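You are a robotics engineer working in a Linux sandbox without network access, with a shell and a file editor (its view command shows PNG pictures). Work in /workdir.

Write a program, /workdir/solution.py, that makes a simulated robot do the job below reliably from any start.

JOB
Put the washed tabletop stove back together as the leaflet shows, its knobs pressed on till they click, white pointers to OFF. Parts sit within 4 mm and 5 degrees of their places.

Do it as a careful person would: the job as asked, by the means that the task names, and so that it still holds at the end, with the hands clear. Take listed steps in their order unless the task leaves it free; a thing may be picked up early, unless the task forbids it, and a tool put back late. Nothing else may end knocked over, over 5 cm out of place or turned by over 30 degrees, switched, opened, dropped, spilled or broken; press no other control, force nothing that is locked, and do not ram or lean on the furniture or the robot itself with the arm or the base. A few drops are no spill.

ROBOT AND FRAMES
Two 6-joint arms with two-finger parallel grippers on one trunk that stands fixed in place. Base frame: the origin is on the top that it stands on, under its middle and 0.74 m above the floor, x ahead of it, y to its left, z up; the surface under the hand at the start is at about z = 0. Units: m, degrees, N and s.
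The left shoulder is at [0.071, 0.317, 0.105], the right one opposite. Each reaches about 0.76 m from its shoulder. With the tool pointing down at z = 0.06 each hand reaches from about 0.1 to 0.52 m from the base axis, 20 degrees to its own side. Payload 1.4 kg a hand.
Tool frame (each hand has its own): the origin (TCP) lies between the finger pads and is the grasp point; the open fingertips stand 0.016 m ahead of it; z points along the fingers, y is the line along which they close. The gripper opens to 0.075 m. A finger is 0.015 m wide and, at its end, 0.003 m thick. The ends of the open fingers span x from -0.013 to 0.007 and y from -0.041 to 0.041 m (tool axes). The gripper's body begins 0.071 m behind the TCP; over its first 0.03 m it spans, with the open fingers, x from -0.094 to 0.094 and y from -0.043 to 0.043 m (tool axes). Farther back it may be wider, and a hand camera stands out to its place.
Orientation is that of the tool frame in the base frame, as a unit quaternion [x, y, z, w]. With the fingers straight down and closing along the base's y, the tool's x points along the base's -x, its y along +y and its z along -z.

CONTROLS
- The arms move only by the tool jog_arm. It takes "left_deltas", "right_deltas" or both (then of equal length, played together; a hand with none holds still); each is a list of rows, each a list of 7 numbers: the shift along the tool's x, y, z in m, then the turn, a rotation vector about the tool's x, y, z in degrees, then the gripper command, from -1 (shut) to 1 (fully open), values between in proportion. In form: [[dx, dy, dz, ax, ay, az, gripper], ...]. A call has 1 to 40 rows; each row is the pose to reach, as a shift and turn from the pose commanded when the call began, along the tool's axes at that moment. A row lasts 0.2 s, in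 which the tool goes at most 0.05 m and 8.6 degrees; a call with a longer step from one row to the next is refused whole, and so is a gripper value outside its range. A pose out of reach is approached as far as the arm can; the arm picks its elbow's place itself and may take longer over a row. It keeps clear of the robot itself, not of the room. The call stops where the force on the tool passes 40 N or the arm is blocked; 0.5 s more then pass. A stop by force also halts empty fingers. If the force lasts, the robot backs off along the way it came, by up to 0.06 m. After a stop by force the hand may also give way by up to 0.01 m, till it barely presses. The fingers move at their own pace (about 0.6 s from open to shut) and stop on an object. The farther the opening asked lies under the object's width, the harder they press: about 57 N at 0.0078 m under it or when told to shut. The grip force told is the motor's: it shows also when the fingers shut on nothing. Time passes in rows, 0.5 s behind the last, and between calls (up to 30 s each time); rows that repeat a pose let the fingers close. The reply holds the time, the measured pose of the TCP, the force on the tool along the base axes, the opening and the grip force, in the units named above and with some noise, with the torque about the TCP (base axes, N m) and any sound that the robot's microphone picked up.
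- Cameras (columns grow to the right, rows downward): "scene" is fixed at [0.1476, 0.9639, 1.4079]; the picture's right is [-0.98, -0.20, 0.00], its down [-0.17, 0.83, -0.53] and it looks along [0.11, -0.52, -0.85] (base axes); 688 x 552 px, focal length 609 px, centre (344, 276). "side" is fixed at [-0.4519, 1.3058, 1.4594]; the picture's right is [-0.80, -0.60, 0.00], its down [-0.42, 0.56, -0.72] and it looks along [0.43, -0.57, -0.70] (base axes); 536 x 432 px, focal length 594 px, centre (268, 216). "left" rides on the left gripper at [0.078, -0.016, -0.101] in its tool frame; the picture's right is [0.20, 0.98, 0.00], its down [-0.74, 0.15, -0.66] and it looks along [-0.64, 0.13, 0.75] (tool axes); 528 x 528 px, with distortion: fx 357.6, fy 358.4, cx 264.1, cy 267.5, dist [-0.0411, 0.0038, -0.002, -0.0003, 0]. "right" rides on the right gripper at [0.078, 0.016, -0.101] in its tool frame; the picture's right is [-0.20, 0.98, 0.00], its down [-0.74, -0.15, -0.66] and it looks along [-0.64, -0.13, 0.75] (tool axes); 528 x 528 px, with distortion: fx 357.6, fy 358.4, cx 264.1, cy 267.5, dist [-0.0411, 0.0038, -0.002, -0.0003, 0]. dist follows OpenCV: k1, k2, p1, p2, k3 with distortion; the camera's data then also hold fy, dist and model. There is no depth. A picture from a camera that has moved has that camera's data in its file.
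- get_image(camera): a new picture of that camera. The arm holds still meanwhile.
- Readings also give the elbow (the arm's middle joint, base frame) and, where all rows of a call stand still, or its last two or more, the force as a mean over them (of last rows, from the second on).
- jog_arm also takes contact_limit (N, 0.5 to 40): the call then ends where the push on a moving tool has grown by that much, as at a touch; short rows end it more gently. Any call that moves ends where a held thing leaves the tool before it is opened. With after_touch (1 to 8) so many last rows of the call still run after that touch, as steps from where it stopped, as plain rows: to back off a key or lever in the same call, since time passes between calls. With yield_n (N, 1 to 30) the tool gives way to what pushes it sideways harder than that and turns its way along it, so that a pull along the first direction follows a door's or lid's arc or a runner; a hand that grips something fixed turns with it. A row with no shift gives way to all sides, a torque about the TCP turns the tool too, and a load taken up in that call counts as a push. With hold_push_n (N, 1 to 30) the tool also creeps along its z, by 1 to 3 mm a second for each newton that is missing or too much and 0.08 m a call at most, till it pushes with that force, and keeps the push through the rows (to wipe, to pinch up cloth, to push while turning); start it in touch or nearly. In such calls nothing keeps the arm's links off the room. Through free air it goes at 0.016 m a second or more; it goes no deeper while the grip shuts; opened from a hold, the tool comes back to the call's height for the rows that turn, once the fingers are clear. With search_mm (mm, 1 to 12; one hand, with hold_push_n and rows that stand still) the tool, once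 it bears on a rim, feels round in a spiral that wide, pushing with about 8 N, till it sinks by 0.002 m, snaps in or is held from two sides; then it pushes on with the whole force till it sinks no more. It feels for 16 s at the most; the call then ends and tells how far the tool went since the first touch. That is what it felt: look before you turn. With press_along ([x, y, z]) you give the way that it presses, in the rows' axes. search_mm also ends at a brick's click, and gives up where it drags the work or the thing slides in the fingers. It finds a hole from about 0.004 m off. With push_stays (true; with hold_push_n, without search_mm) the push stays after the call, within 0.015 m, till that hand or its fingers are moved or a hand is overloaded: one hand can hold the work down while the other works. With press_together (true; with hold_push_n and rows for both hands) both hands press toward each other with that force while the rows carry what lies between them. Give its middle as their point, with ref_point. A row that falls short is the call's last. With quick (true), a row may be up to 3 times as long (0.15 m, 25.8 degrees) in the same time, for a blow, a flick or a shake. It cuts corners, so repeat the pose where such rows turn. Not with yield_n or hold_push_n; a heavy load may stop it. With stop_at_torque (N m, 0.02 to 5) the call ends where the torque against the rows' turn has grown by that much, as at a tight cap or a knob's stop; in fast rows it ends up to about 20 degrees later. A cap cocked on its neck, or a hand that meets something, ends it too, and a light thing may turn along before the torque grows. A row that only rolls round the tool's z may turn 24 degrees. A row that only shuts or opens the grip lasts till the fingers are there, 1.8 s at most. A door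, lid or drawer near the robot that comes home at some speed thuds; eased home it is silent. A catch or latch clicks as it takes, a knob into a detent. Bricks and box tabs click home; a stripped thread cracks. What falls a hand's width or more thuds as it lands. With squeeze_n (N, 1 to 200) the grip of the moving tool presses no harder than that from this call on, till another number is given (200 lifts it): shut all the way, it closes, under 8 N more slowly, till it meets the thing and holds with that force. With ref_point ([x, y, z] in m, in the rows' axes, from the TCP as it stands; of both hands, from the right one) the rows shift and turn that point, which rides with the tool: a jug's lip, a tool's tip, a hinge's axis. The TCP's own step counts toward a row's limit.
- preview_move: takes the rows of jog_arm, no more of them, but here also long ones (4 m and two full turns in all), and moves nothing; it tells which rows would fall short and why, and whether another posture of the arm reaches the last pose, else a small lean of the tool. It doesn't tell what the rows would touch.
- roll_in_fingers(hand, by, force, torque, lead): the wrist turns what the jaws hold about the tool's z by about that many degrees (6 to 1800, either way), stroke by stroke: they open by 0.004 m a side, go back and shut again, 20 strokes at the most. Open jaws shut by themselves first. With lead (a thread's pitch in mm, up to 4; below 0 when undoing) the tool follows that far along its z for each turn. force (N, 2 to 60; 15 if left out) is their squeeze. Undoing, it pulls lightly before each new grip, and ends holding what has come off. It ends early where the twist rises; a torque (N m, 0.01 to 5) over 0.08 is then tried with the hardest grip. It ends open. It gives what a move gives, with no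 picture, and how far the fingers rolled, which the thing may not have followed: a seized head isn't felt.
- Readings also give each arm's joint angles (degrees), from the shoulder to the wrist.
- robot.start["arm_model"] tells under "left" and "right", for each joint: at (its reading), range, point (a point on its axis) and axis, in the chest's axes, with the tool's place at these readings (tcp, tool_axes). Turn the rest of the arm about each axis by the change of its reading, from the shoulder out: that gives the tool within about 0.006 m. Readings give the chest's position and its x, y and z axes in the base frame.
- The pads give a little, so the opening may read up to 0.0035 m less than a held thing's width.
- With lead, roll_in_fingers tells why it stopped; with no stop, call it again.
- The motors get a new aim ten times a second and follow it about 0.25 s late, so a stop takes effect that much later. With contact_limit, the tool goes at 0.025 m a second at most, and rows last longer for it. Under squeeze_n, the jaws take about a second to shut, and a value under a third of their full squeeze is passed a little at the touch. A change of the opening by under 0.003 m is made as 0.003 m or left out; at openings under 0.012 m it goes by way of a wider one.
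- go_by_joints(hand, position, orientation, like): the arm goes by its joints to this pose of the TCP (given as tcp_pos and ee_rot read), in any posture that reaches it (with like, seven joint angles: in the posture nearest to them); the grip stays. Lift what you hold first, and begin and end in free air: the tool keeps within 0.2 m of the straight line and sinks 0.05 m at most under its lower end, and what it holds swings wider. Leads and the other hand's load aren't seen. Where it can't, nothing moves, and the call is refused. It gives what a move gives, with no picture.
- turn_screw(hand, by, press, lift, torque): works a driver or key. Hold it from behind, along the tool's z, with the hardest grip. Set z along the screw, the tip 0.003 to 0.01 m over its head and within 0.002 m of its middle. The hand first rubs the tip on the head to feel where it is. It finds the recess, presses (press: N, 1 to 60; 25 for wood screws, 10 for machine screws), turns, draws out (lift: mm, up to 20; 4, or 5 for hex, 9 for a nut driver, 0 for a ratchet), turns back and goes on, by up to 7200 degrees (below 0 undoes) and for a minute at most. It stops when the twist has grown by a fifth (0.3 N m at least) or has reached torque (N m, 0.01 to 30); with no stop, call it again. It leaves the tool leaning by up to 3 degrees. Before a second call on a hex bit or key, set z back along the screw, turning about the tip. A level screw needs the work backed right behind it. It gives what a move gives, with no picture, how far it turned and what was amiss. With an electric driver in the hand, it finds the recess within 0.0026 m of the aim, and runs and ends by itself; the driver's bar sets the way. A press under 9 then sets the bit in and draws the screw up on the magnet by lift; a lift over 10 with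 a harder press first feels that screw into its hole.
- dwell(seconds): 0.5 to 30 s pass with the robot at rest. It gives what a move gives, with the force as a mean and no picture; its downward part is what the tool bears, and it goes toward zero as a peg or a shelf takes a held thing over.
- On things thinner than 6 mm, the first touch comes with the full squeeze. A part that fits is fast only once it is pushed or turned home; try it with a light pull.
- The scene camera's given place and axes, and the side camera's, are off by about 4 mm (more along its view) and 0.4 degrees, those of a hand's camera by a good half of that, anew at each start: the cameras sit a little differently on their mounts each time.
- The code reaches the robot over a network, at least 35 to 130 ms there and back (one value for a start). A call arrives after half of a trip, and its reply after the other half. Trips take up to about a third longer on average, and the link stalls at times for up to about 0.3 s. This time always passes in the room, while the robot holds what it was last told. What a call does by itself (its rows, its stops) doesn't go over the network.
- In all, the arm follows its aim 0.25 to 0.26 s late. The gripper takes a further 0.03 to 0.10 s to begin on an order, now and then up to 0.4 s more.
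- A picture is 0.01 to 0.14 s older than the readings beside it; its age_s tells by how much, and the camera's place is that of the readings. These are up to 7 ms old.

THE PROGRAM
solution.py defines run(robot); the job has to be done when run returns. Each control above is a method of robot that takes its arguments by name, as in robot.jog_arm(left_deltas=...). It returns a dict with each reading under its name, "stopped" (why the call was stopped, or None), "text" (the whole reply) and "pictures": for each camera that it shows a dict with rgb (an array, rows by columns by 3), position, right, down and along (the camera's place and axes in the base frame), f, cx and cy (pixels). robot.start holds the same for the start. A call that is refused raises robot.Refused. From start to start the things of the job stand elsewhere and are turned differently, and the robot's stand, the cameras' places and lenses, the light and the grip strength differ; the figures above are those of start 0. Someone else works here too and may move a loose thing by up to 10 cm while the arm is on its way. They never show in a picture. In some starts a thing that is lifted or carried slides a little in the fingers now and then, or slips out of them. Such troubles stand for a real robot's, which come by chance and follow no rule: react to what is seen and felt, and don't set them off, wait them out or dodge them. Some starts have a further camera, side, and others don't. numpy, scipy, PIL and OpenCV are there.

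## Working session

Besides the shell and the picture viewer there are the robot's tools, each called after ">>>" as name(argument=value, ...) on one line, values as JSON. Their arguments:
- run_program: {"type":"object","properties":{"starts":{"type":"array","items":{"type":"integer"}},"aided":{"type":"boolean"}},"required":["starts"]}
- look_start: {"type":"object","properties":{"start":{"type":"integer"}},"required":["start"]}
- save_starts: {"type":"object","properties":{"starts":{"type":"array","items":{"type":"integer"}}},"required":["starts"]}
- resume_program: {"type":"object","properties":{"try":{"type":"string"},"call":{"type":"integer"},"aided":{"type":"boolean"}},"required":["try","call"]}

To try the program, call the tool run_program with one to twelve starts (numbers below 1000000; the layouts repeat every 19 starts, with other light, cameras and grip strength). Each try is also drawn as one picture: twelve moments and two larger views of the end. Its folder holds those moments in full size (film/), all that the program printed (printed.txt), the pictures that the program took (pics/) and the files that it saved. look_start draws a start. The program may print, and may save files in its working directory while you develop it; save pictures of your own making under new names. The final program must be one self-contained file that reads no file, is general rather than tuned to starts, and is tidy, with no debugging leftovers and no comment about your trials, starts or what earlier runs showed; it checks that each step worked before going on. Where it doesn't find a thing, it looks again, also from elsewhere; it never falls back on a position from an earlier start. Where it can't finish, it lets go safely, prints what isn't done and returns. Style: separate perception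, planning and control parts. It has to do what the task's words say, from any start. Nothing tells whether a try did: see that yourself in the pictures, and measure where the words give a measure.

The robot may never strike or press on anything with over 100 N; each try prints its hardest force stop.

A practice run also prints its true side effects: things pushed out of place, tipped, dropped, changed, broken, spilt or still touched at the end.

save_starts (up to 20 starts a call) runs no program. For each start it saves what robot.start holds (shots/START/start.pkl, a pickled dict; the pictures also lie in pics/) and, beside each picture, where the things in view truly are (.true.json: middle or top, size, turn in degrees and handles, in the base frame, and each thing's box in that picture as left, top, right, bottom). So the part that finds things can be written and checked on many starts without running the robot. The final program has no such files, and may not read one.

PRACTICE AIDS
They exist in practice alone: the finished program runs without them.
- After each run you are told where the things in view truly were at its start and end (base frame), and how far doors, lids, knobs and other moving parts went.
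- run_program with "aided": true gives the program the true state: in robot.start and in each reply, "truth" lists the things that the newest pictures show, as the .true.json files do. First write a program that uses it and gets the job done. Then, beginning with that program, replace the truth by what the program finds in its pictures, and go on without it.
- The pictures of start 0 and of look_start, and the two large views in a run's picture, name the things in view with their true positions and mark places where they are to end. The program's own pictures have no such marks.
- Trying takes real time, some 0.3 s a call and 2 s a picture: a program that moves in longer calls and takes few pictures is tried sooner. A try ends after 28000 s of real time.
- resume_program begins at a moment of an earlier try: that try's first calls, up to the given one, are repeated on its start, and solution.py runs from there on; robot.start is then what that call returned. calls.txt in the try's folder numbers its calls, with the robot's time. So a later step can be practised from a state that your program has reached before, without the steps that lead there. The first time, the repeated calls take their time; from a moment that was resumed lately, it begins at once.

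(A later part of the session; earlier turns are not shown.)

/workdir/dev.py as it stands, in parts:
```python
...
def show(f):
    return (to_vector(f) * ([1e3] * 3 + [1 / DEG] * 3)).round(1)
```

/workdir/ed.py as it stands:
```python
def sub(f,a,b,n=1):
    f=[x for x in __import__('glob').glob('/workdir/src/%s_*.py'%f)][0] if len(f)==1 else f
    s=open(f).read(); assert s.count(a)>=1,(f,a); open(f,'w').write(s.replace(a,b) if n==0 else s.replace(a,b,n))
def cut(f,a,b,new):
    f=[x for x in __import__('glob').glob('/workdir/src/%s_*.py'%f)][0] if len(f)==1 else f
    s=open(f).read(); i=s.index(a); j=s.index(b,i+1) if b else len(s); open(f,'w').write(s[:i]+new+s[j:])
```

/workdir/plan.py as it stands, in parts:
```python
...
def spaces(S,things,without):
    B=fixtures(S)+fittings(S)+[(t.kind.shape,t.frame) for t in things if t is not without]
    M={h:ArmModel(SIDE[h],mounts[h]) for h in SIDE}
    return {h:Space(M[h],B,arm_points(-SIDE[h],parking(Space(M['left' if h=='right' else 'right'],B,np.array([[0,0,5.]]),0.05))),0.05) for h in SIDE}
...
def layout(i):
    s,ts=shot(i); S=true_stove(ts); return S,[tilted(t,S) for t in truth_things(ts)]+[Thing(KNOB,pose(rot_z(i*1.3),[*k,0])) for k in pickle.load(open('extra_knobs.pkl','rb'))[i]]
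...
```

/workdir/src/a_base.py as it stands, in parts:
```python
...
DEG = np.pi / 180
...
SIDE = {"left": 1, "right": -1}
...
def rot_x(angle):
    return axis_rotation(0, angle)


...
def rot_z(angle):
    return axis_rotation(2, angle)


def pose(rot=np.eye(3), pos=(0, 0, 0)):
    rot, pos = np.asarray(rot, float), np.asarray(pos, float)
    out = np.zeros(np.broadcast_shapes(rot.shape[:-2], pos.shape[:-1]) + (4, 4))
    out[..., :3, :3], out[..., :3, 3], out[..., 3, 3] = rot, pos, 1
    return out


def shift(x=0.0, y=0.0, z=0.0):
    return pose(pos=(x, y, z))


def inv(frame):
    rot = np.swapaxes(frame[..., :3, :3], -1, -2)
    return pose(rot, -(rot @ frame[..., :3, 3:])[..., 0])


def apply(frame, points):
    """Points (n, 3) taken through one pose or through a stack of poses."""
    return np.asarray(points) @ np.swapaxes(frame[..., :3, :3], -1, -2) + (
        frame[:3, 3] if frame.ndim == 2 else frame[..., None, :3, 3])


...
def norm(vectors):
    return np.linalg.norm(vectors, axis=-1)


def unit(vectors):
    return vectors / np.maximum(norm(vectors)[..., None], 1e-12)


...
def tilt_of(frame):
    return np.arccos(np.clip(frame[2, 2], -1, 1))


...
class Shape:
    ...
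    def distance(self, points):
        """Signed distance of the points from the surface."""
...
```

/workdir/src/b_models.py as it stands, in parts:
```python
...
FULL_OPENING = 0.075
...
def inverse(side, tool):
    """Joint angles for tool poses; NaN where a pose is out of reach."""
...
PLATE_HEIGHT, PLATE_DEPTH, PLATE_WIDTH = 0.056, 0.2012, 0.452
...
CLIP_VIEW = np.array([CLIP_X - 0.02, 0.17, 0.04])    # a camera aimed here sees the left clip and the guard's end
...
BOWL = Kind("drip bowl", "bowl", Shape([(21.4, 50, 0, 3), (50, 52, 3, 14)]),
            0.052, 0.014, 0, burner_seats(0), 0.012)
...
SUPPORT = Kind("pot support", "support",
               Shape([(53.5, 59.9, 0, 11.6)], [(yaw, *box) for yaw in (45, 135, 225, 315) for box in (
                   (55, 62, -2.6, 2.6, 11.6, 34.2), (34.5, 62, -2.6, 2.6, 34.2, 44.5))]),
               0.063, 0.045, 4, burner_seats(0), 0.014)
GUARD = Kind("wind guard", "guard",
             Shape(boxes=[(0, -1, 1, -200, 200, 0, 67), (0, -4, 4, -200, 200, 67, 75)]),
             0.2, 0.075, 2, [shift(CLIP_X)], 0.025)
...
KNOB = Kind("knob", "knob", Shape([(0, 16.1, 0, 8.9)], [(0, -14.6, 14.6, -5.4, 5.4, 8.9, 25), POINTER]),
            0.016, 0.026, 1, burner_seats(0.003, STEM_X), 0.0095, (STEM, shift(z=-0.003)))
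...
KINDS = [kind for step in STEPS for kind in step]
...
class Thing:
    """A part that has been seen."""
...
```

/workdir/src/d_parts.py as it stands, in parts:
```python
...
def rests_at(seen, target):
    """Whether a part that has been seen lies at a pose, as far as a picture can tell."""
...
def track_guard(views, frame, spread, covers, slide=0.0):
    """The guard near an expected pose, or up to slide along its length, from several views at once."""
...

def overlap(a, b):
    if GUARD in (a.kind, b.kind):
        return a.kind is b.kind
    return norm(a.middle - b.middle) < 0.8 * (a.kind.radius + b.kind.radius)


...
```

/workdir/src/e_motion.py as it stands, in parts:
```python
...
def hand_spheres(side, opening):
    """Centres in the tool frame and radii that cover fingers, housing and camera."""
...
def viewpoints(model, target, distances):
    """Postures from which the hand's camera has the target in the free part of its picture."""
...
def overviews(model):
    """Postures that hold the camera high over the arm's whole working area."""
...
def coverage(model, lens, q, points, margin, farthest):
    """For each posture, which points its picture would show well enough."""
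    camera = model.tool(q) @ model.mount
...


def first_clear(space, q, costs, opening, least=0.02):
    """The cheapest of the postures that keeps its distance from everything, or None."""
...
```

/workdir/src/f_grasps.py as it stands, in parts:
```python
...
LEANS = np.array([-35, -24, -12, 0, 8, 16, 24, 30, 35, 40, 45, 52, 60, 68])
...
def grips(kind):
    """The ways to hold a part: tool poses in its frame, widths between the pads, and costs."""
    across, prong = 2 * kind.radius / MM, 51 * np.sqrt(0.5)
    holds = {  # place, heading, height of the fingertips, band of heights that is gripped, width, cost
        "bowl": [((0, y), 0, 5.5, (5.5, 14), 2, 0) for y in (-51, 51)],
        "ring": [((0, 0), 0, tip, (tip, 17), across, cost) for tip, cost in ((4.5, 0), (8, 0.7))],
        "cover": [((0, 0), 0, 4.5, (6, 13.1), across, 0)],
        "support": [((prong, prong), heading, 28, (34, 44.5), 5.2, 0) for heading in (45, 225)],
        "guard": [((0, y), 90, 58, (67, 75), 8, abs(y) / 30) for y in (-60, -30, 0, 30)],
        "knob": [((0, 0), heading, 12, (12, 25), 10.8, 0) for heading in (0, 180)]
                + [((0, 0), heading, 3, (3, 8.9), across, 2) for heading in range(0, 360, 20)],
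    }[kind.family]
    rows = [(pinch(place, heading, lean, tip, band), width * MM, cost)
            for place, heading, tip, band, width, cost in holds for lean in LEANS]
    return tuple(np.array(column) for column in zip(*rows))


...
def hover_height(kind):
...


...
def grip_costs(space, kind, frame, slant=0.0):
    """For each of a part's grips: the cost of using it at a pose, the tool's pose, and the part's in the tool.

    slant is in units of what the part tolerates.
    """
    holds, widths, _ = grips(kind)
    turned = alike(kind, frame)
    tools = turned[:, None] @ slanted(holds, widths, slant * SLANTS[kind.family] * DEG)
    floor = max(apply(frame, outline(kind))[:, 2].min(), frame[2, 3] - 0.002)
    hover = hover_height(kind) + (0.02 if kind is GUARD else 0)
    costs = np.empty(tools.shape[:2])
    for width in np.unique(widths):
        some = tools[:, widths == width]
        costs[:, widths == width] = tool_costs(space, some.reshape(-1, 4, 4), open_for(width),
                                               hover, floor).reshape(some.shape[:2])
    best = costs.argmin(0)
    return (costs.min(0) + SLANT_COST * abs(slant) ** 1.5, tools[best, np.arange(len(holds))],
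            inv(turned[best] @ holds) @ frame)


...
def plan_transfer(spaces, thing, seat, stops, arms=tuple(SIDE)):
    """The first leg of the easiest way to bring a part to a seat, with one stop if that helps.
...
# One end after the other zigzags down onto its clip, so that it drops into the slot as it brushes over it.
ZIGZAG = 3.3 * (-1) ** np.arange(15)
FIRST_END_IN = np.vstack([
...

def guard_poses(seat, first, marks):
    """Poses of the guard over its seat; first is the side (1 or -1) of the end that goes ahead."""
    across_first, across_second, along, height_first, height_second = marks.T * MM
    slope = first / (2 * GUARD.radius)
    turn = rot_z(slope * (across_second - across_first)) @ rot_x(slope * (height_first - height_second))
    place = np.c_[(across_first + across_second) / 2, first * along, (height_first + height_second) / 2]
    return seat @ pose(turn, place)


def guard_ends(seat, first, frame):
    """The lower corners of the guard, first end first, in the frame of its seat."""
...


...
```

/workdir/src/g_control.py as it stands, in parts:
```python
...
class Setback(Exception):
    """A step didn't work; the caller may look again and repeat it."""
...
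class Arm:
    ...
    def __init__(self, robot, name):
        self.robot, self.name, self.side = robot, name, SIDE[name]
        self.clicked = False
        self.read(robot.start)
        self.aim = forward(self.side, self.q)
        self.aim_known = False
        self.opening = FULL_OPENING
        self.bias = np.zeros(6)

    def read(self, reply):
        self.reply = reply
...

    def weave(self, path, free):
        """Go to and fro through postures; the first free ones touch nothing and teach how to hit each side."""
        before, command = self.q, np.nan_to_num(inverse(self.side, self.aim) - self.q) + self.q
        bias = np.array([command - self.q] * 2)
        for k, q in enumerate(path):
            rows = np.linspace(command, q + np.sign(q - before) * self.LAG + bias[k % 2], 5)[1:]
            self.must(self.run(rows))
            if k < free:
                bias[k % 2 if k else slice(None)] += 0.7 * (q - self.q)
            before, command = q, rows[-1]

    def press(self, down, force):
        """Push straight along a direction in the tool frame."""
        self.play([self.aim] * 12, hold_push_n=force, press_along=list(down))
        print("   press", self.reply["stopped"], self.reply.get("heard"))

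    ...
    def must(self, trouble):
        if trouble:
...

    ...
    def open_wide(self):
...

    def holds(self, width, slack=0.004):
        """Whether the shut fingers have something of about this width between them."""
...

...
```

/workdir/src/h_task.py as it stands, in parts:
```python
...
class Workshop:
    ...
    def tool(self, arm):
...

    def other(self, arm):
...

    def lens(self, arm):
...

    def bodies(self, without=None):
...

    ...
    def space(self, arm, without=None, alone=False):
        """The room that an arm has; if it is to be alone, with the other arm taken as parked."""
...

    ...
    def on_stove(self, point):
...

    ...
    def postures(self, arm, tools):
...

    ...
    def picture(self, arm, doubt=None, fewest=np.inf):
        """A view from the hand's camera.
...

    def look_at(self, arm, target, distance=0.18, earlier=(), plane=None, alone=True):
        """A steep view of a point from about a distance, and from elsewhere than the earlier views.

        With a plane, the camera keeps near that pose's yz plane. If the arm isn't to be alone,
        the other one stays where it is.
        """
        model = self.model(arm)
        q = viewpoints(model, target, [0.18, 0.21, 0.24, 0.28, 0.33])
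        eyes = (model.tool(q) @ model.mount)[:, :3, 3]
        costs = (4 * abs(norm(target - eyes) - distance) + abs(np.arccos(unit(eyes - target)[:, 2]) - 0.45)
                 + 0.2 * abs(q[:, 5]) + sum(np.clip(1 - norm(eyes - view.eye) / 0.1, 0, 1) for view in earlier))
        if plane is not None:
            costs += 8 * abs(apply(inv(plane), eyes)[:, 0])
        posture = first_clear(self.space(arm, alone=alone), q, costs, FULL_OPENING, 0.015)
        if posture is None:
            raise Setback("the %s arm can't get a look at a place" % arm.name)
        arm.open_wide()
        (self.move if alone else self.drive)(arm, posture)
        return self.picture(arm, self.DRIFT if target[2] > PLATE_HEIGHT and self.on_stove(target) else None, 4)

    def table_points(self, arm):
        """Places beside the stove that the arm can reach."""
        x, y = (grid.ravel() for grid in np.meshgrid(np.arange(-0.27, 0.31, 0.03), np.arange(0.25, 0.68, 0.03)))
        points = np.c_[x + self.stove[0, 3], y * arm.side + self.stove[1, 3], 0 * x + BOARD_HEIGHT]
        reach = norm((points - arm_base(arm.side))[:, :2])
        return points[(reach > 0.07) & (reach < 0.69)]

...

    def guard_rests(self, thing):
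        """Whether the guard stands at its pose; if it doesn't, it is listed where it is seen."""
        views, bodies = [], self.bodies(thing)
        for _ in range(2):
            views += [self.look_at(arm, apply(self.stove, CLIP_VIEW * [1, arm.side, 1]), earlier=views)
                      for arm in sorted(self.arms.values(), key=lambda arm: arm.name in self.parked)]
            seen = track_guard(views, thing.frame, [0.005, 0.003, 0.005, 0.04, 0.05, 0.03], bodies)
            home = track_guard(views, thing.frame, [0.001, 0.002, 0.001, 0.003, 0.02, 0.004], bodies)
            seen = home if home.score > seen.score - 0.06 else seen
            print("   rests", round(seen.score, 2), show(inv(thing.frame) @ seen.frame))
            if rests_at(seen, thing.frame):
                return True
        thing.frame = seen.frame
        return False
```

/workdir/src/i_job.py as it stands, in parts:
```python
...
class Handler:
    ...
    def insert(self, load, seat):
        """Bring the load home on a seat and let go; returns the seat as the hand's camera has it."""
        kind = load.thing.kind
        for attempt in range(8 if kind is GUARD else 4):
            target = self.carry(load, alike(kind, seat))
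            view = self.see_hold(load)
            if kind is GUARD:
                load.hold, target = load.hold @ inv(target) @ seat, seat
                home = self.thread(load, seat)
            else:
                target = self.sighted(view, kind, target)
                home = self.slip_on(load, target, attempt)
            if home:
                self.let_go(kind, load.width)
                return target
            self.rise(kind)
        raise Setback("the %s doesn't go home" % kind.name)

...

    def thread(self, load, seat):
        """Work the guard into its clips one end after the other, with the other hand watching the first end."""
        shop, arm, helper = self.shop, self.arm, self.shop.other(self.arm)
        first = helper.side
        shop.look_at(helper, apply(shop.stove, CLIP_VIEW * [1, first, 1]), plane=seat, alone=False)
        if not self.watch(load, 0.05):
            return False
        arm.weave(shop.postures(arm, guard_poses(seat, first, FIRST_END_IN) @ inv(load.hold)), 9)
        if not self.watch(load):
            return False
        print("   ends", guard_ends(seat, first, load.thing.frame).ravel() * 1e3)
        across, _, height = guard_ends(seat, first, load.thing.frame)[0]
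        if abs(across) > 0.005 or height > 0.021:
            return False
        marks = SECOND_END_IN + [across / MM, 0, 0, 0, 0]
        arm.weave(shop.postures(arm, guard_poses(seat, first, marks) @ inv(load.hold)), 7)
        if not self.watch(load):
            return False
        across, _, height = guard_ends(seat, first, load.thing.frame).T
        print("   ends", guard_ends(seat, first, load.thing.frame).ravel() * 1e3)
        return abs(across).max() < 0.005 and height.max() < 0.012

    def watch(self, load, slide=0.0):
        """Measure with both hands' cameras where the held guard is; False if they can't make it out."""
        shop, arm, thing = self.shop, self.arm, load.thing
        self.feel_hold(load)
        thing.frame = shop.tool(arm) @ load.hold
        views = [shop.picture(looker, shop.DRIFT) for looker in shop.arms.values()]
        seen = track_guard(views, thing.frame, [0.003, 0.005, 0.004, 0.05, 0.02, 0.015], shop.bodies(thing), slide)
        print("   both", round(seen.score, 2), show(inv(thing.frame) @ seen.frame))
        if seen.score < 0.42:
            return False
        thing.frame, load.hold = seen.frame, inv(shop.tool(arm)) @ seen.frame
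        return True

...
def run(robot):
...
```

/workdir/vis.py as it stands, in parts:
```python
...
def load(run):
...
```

```bash
cd /workdir; export OMP_NUM_THREADS=1; cat > /tmp/e4.py <<'EOF'
from ed import *
sub('f','''        "guard": [((0, y), 90, 58, (67, 75), 8, abs(y) / 30) for y in (-60, -30, 0, 30)],''',
'''        "guard": [((0, y), 90, tip, (67, 75), 8, abs(y) / 30 + cost)
                  for y in (-60, -30, 0, 30) for tip, cost in ((40, 0), (49, 0.3), (58, 1))],''')
sub('f','''    return tuple(np.array(column) for column in zip(*rows))
''','''    tools, widths, costs = (np.array(column) for column in zip(*rows))
    centres, radii = (np.concatenate(both) for both in zip(*(hand_spheres(side, 0.0) for side in SIDE.values())))
    body = centres[:, 2] < -0.06
    gaps = (kind.shape.distance(apply(tools, centres[body])) - radii[body]).min(1)
    return tools, widths, np.where(gaps > 0.004, costs, np.inf)
''')
sub('f','hover = hover_height(kind) + (0.02 if kind is GUARD else 0)','hover = hover_height(kind) + (0.008 if kind is GUARD else 0)')
cut('f','ZIGZAG =','def guard_poses','''ZIGZAG = np.outer((-1) ** np.arange(16), [1, 1, 0, 0, 0])
FIRST_END_IN = np.vstack([np.linspace([0, 0, -6, 42, 56], [0, 0, -6, 19, 36], 16) + 3.3 * ZIGZAG,
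                          [[0, 0, -5, 13, 35], [0, 0, 3, 13, 35]]])
SECOND_END_IN = np.vstack([np.linspace([0, 0, 4, 14, 34], [0, 0, 5, 11, 15], 14) + 2.8 * ZIGZAG[:14],
                           [[0, 0, 3, 4, 7], [0, 0, 1, -3, -3]]])


''')
cut('g','    def weave(','    def press(','''    def weave(self, path, free=0):
        """Go to and fro through postures.

        The first free ones touch nothing, and teach how to hit each side; else the last lesson holds.
        """
        before, command = self.q, np.nan_to_num(inverse(self.side, self.aim) - self.q) + self.q
        if free:
            self.sway = np.array([command - self.q] * 2)
        for k, q in enumerate(path):
            rows = np.linspace(command, q + np.sign(q - before) * self.LAG + self.sway[k % 2], 5)[1:]
            self.must(self.run(rows))
            if k < free:
                self.sway[k % 2 if k else slice(None)] += 0.7 * (q - self.q)
            before, command = q, rows[-1]

''')
sub('g','''        self.bias = np.zeros(6)

    def read(''','''        self.bias, self.sway = np.zeros(6), np.zeros((2, 6))

    def read(''')
cut('h','    def look_at(','    def table_points','''    def look_at(self, arm, target, distance=0.18, earlier=(), alone=True):
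        """A steep view of a point from about a distance, and from elsewhere than the earlier views.

        If the arm isn't to be alone, the other one stays where it is.
        """
        model = self.model(arm)
        aimed, others = viewpoints(model, target, [0.18, 0.21, 0.24, 0.28, 0.33]), overviews(model)
        q = np.vstack([aimed, others[coverage(model, self.lens(arm), others, target[None], 40, 0.6)[:, 0]]])
        eyes = (model.tool(q) @ model.mount)[:, :3, 3]
        costs = (4 * abs(norm(target - eyes) - distance) + abs(np.arccos(unit(eyes - target)[:, 2]) - 0.45)
                 + 0.2 * abs(q[:, 5]) + (np.arange(len(q)) >= len(aimed))
                 + sum(np.clip(1 - norm(eyes - view.eye) / 0.1, 0, 1) for view in earlier))
        posture = first_clear(self.space(arm, alone=alone), q, costs, FULL_OPENING, 0.015)
        if posture is None:
            raise Setback("the %s arm can't get a look at a place" % arm.name)
        arm.open_wide()
        (self.move if alone else self.drive)(arm, posture)
        return self.picture(arm, self.DRIFT if target[2] > PLATE_HEIGHT and self.on_stove(target) else None, 4)

''')
cut('h','    def guard_rests(',None,'''    def guard_rests(self, thing):
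        """Whether the guard stands at its pose; if it doesn't, it is listed where it is seen."""
        views = []
        for _ in range(2):
            views = [self.look_at(arm, apply(self.stove, CLIP_VIEW * [1, arm.side, 1]), earlier=views)
                     for arm in sorted(self.arms.values(), key=lambda arm: arm.name in self.parked)]
            seen = guard_at_rest(views, thing.frame, self.bodies(thing))
            print("   rests", round(seen.score, 2), show(inv(thing.frame) @ seen.frame))
            if rests_at(seen, thing.frame):
                return True
        thing.frame = seen.frame
        return False
''')
sub('d','''def overlap(a, b):''','''def guard_at_rest(views, seat, covers):
    """The guard as it was let go: home in its clips, or else with an end on a clip or beside it."""
    def with_end(side, across, height):
        pivot = shift(y=-side * GUARD.radius)
        turn = rot_z(-side * across / (2 * GUARD.radius)) @ rot_x(side * height / (2 * GUARD.radius))
        return seat @ pivot @ pose(turn) @ inv(pivot)

    home = track_guard(views, seat, [0.001, 0.002, 0.001, 0.003, 0.03, 0.004], covers)
    amiss = [track_guard(views, with_end(side, across, height), [0.003, 0.002, 0.001, 0.004, 0.03, 0.015], covers)
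             for side in (1, -1) for across, height in ((0, GUARD.lead), (-0.01, 0), (0.01, 0))]
    return max([home] + amiss, key=lambda seen: seen.score + 0.04 * (seen is home))


def overlap(a, b):''')
sub('i','home = self.thread(load, seat)','home = self.thread(load, seat, attempt, views)')
sub('i','''        kind = load.thing.kind
        for attempt in range(8''','''        kind, views = load.thing.kind, []
        for attempt in range(8''')
cut('i','    def thread(','    def watch(','''    def thread(self, load, seat, attempt, views):
        """Work the guard into its clips one end after the other, with the other hand watching the first end.

        Later attempts are watched from elsewhere than the views, and aim the second end a little aside.
        """
        shop, arm, helper = self.shop, self.arm, self.shop.other(self.arm)
        first, aside = helper.side, 1.5 * (attempt // 2) * (-1) ** attempt
        views[:] = [shop.look_at(helper, apply(shop.stove, CLIP_VIEW * [1, first, 1]), earlier=views, alone=False)]
        if not self.watch(load, 0.05):
            return False
        arm.weave(shop.postures(arm, guard_poses(seat, first, FIRST_END_IN) @ inv(load.hold)), 10)
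        if not self.watch(load):
            return False
        print("   ends", guard_ends(seat, first, load.thing.frame).ravel() * 1e3)
        across, _, height = guard_ends(seat, first, load.thing.frame)[0]
        if abs(across) > 0.005 or height > 0.021:
            return False
        arm.weave(shop.postures(arm, guard_poses(seat, first, SECOND_END_IN + [0, aside, 0, 0, 0]) @ inv(load.hold)))
        if not self.watch(load):
            return False
        across, _, height = guard_ends(seat, first, load.thing.frame).T
        print("   ends", guard_ends(seat, first, load.thing.frame).ravel() * 1e3)
        return abs(across).max() < 0.005 and height.max() < 0.014

''')
EOF
python3 /tmp/e4.py; cat > g2.py <<'EOF'
from plan import *
for k in KINDS: print(k.name,np.isinf(grips(k)[2]).reshape(-1,len(LEANS)).astype(int).tolist()[:3] if np.isinf(grips(k)[2]).any() else 'ok')
for i in range(19):
    S,th=layout(i); g=[t for t in th if t.kind is GUARD][0]
    rest=[Thing(k,S@s,seat=0) for k in [BOWL,SUPPORT] for s in k.seats]+[t for t in th if t.kind is KNOB]
    out=[]
    for things in (rest+[g],th):
        p=plan_transfer(spaces(S,things,g),g,S@GUARD.seats[0],[])
        if p is None: out.append('none'); continue
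        h=inv(p.hold); out.append('%s lean %.0f tcp y %.0f z %.0f cost %.1f'%(p.arm,tilt_of(p.tool*[1,-1,-1,1])/DEG,h[1,3]*1e3,h[2,3]*1e3,p.cost))
    print(i,out)
EOF
python3 g2.py
```

```text
drip bowl ok
large flame ring ok
small flame ring ok
medium flame ring ok
large flame cover ok
small flame cover ok
medium flame cover ok
pot support [[0, 0, 0, 0, 0, 0, 0, 0, 0, 0, 0, 0, 0, 1], [1, 0, 0, 0, 0, 0, 0, 0, 0, 0, 0, 0, 0, 0]]
wind guard [[1, 1, 0, 0, 0, 0, 0, 0, 1, 1, 1, 1, 1, 1], [1, 0, 0, 0, 0, 0, 0, 0, 0, 1, 1, 1, 1, 1], [1, 0, 0, 0, 0, 0, 0, 0, 0, 0, 1, 1, 1, 1]]
knob ok
0 ['right lean 30 tcp y 61 z 57 cost 6.3', 'right lean 30 tcp y 61 z 57 cost 6.3']
1 ['right lean 24 tcp y 3 z 57 cost 2.7', 'right lean 24 tcp y 3 z 57 cost 2.7']
2 ['right lean 30 tcp y 1 z 57 cost 3.7', 'right lean 30 tcp y 1 z 57 cost 3.7']
3 ['right lean 16 tcp y -24 z 57 cost 4.2', 'right lean 16 tcp y -24 z 57 cost 4.2']
4 ['right lean 30 tcp y 31 z 57 cost 4.9', 'right lean 30 tcp y 31 z 57 cost 4.9']
5 ['right lean 24 tcp y 3 z 57 cost 2.9', 'right lean 24 tcp y 3 z 57 cost 2.9']
6 ['right lean 24 tcp y 63 z 57 cost 4.3', 'right lean 24 tcp y 63 z 57 cost 4.3']
7 ['right lean 30 tcp y 61 z 57 cost 6.3', 'right lean 30 tcp y 61 z 57 cost 6.3']
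8 ['right lean 30 tcp y 61 z 57 cost 7.0', 'right lean 30 tcp y 61 z 57 cost 7.0']
9 ['right lean 24 tcp y 3 z 57 cost 2.2', 'right lean 24 tcp y 3 z 57 cost 2.2']
10 ['right lean 30 tcp y 61 z 57 cost 5.9', 'right lean 30 tcp y 61 z 57 cost 5.9']
11 ['right lean 35 tcp y 61 z 66 cost 7.6', 'right lean 35 tcp y 61 z 66 cost 7.6']
12 ['right lean 24 tcp y 3 z 57 cost 2.2', 'right lean 24 tcp y 3 z 57 cost 2.2']
13 ['left lean 24 tcp y 20 z 74 cost 7.3', 'left lean 24 tcp y 20 z 74 cost 7.3']
14 ['right lean 16 tcp y 6 z 57 cost 1.5', 'right lean 16 tcp y 6 z 57 cost 1.5']
15 ['right lean 24 tcp y 63 z 57 cost 4.3', 'right lean 24 tcp y 63 z 57 cost 4.3']
16 ['right lean 30 tcp y 31 z 57 cost 4.8', 'right lean 30 tcp y 31 z 57 cost 4.8']
17 ['right lean 24 tcp y 3 z 57 cost 2.2', 'right lean 24 tcp y 3 z 57 cost 2.2']
18 ['right lean 30 tcp y 1 z 57 cost 3.5', 'right lean 30 tcp y 1 z 57 cost 3.5']
```

```bash
cd /workdir; ls; wc -l src/*; cat build.sh final.sh; cat dev.py tail4.py only_guard.py
```

```text
__pycache__
build.sh
cal1.pkl
cal1.py
cal2.py
cal3.py
cal4.pkl
cal4.py
cal5.pkl
cal5.py
cal_004_start0.pkl
cal_004_start11.pkl
calls.py
det.py
det2.py
dev.py
dims.py
ed.py
exp.py
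extra_knobs.pkl
final.sh
g1.py
g2.py
kin.py
lib.py
lint.py
m0.py
m1.py
m2.pkl
m2.py
m3.py
meas.py
mont.py
o1.txt
o2.txt
only_guard.py
pics
plan.py
runs
shots
solution.py
src
src_016
start0
t.py
tail1.py
tail2.py
tail3.py
tail4.py
v
vis.py
   182 src/a_base.py
   252 src/b_models.py
   401 src/c_vision.py
   381 src/d_parts.py
   166 src/e_motion.py
   230 src/f_grasps.py
   168 src/g_control.py
   327 src/h_task.py
   368 src/i_job.py
  2475 total
#!/bin/bash
# build.sh [tail files]: solution.py from src, with optional dev tails
cd /workdir; cat src/[a-z]_*.py "$@" > solution.py; python3 -m py_compile solution.py && wc -l solution.py
#!/bin/bash
cd /workdir; cat src/[a-z]_*.py | grep -v '^ *print("   ' | grep -v '^ *print(" >"' > solution.py; python3 -m py_compile solution.py && wc -l solution.py && python3 lint.py


# ---------------------------------------------------------------- dev logging
import pickle as _pk, time as _tm, sys as _sys, traceback as _tb
class _Log:
    def __init__(s, r):
        s.r = r; s.start = r.start; s.Refused = r.Refused; s.f = open('log.pk', 'wb'); s.n = 0; s.truth = r.start.get('truth'); s.put('start', {}, r.start); s.clock = 0
    def put(s, name, kw, rep):
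        d = dict(rep); d['pictures'] = {k: {**p, 'rgb': cv2.imencode('.png', p['rgb'])[1]} for k, p in rep.get('pictures', {}).items()}
        _pk.dump((name, kw, d), s.f); s.f.flush()
    def note(s, name, **kw): _pk.dump(('note', name, kw), s.f); s.f.flush()
    def __getattr__(s, name):
        def call(**kw):
            try: rep = getattr(s.r, name)(**kw)
            except s.r.Refused as e: print('REFUSED', name, str(e)[:200]); _pk.dump(('refused', kw, str(e)), s.f); raise
            s.n += 1; s.put(name, kw, rep); s.truth = rep.get('truth', s.truth); s.clock = rep.get('clock', s.clock)
            if rep.get('stopped'): print('  STOP', s.n, rep['stopped'])
            return rep
        return call
def _instrument(robot,job):
    w=job.shop; g=globals(); pic=w.picture; trk=g['track']; reh=Arm.rehearse; run_=Arm.run
    def picture(arm,*a,**k):
        v=pic(arm,*a,**k); v.n=robot.n; robot.note('view',frame=v.frame,arm=arm.name,width=arm.width,mount=w.model(arm).mount,tool=w.tool(arm),stove=w.stove,n=robot.n,tag=_sys._getframe(1).f_code.co_name,things=[(t.kind.name,t.frame,t.seat) for t in w.things]); return v
    def track(view,kind,frame,*a,**k):
        r=trk(view,kind,frame,*a,**k); robot.note('track',n=view.n,kind=kind.name,prior=frame,frame=r.frame,score=r.score,tag=_sys._getframe(1).f_code.co_name); return r
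    def run(s,rows,**k):
        r=run_(s,rows,**k); robot.note('run',n=robot.n,arm=s.name,last=np.array(rows)[-1],q=s.q,tag=_sys._getframe(1).f_code.co_name); return r
    def rehearse(s,path,gate,tol,*a):
        robot.note('rehearse',n=robot.n,arm=s.name,path=path,gate=gate,tol=tol); return reh(s,path,gate,tol,*a)
    w.picture=picture; g['track']=track; Arm.rehearse=rehearse; Arm.run=run
def show(f):
    return (to_vector(f) * ([1e3] * 3 + [1 / DEG] * 3)).round(1)
def run(robot):
    robot=_Log(robot); t0=_tm.process_time(); job=Assembly(robot); w=job.shop; np.set_printoptions(precision=1,suppress=True,linewidth=150)
    out=open('dev.txt','w'); real=print
    def pr(*a):
        real('%3d'%robot.n,*a,file=out,flush=True)
        if not str(a[0]).startswith(' '): real(robot.n,*a)
    globals()['print']=pr
    _instrument(robot,job)
    try:
        with going_on():
            job.prepare(); print(' lacking',[k.name for k in w.lacking(KINDS)],len(w.things))
            job.build(_STEPS); print(' inspect'); job.inspect(); job.build(_STEPS)
        job.finish()
    except Exception: print(_tb.format_exc(limit=-3))
    print('cpu',round(_tm.process_time()-t0),'clock',robot.clock)
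_STEPS=STEPS
_STEPS=[[GUARD]]
```

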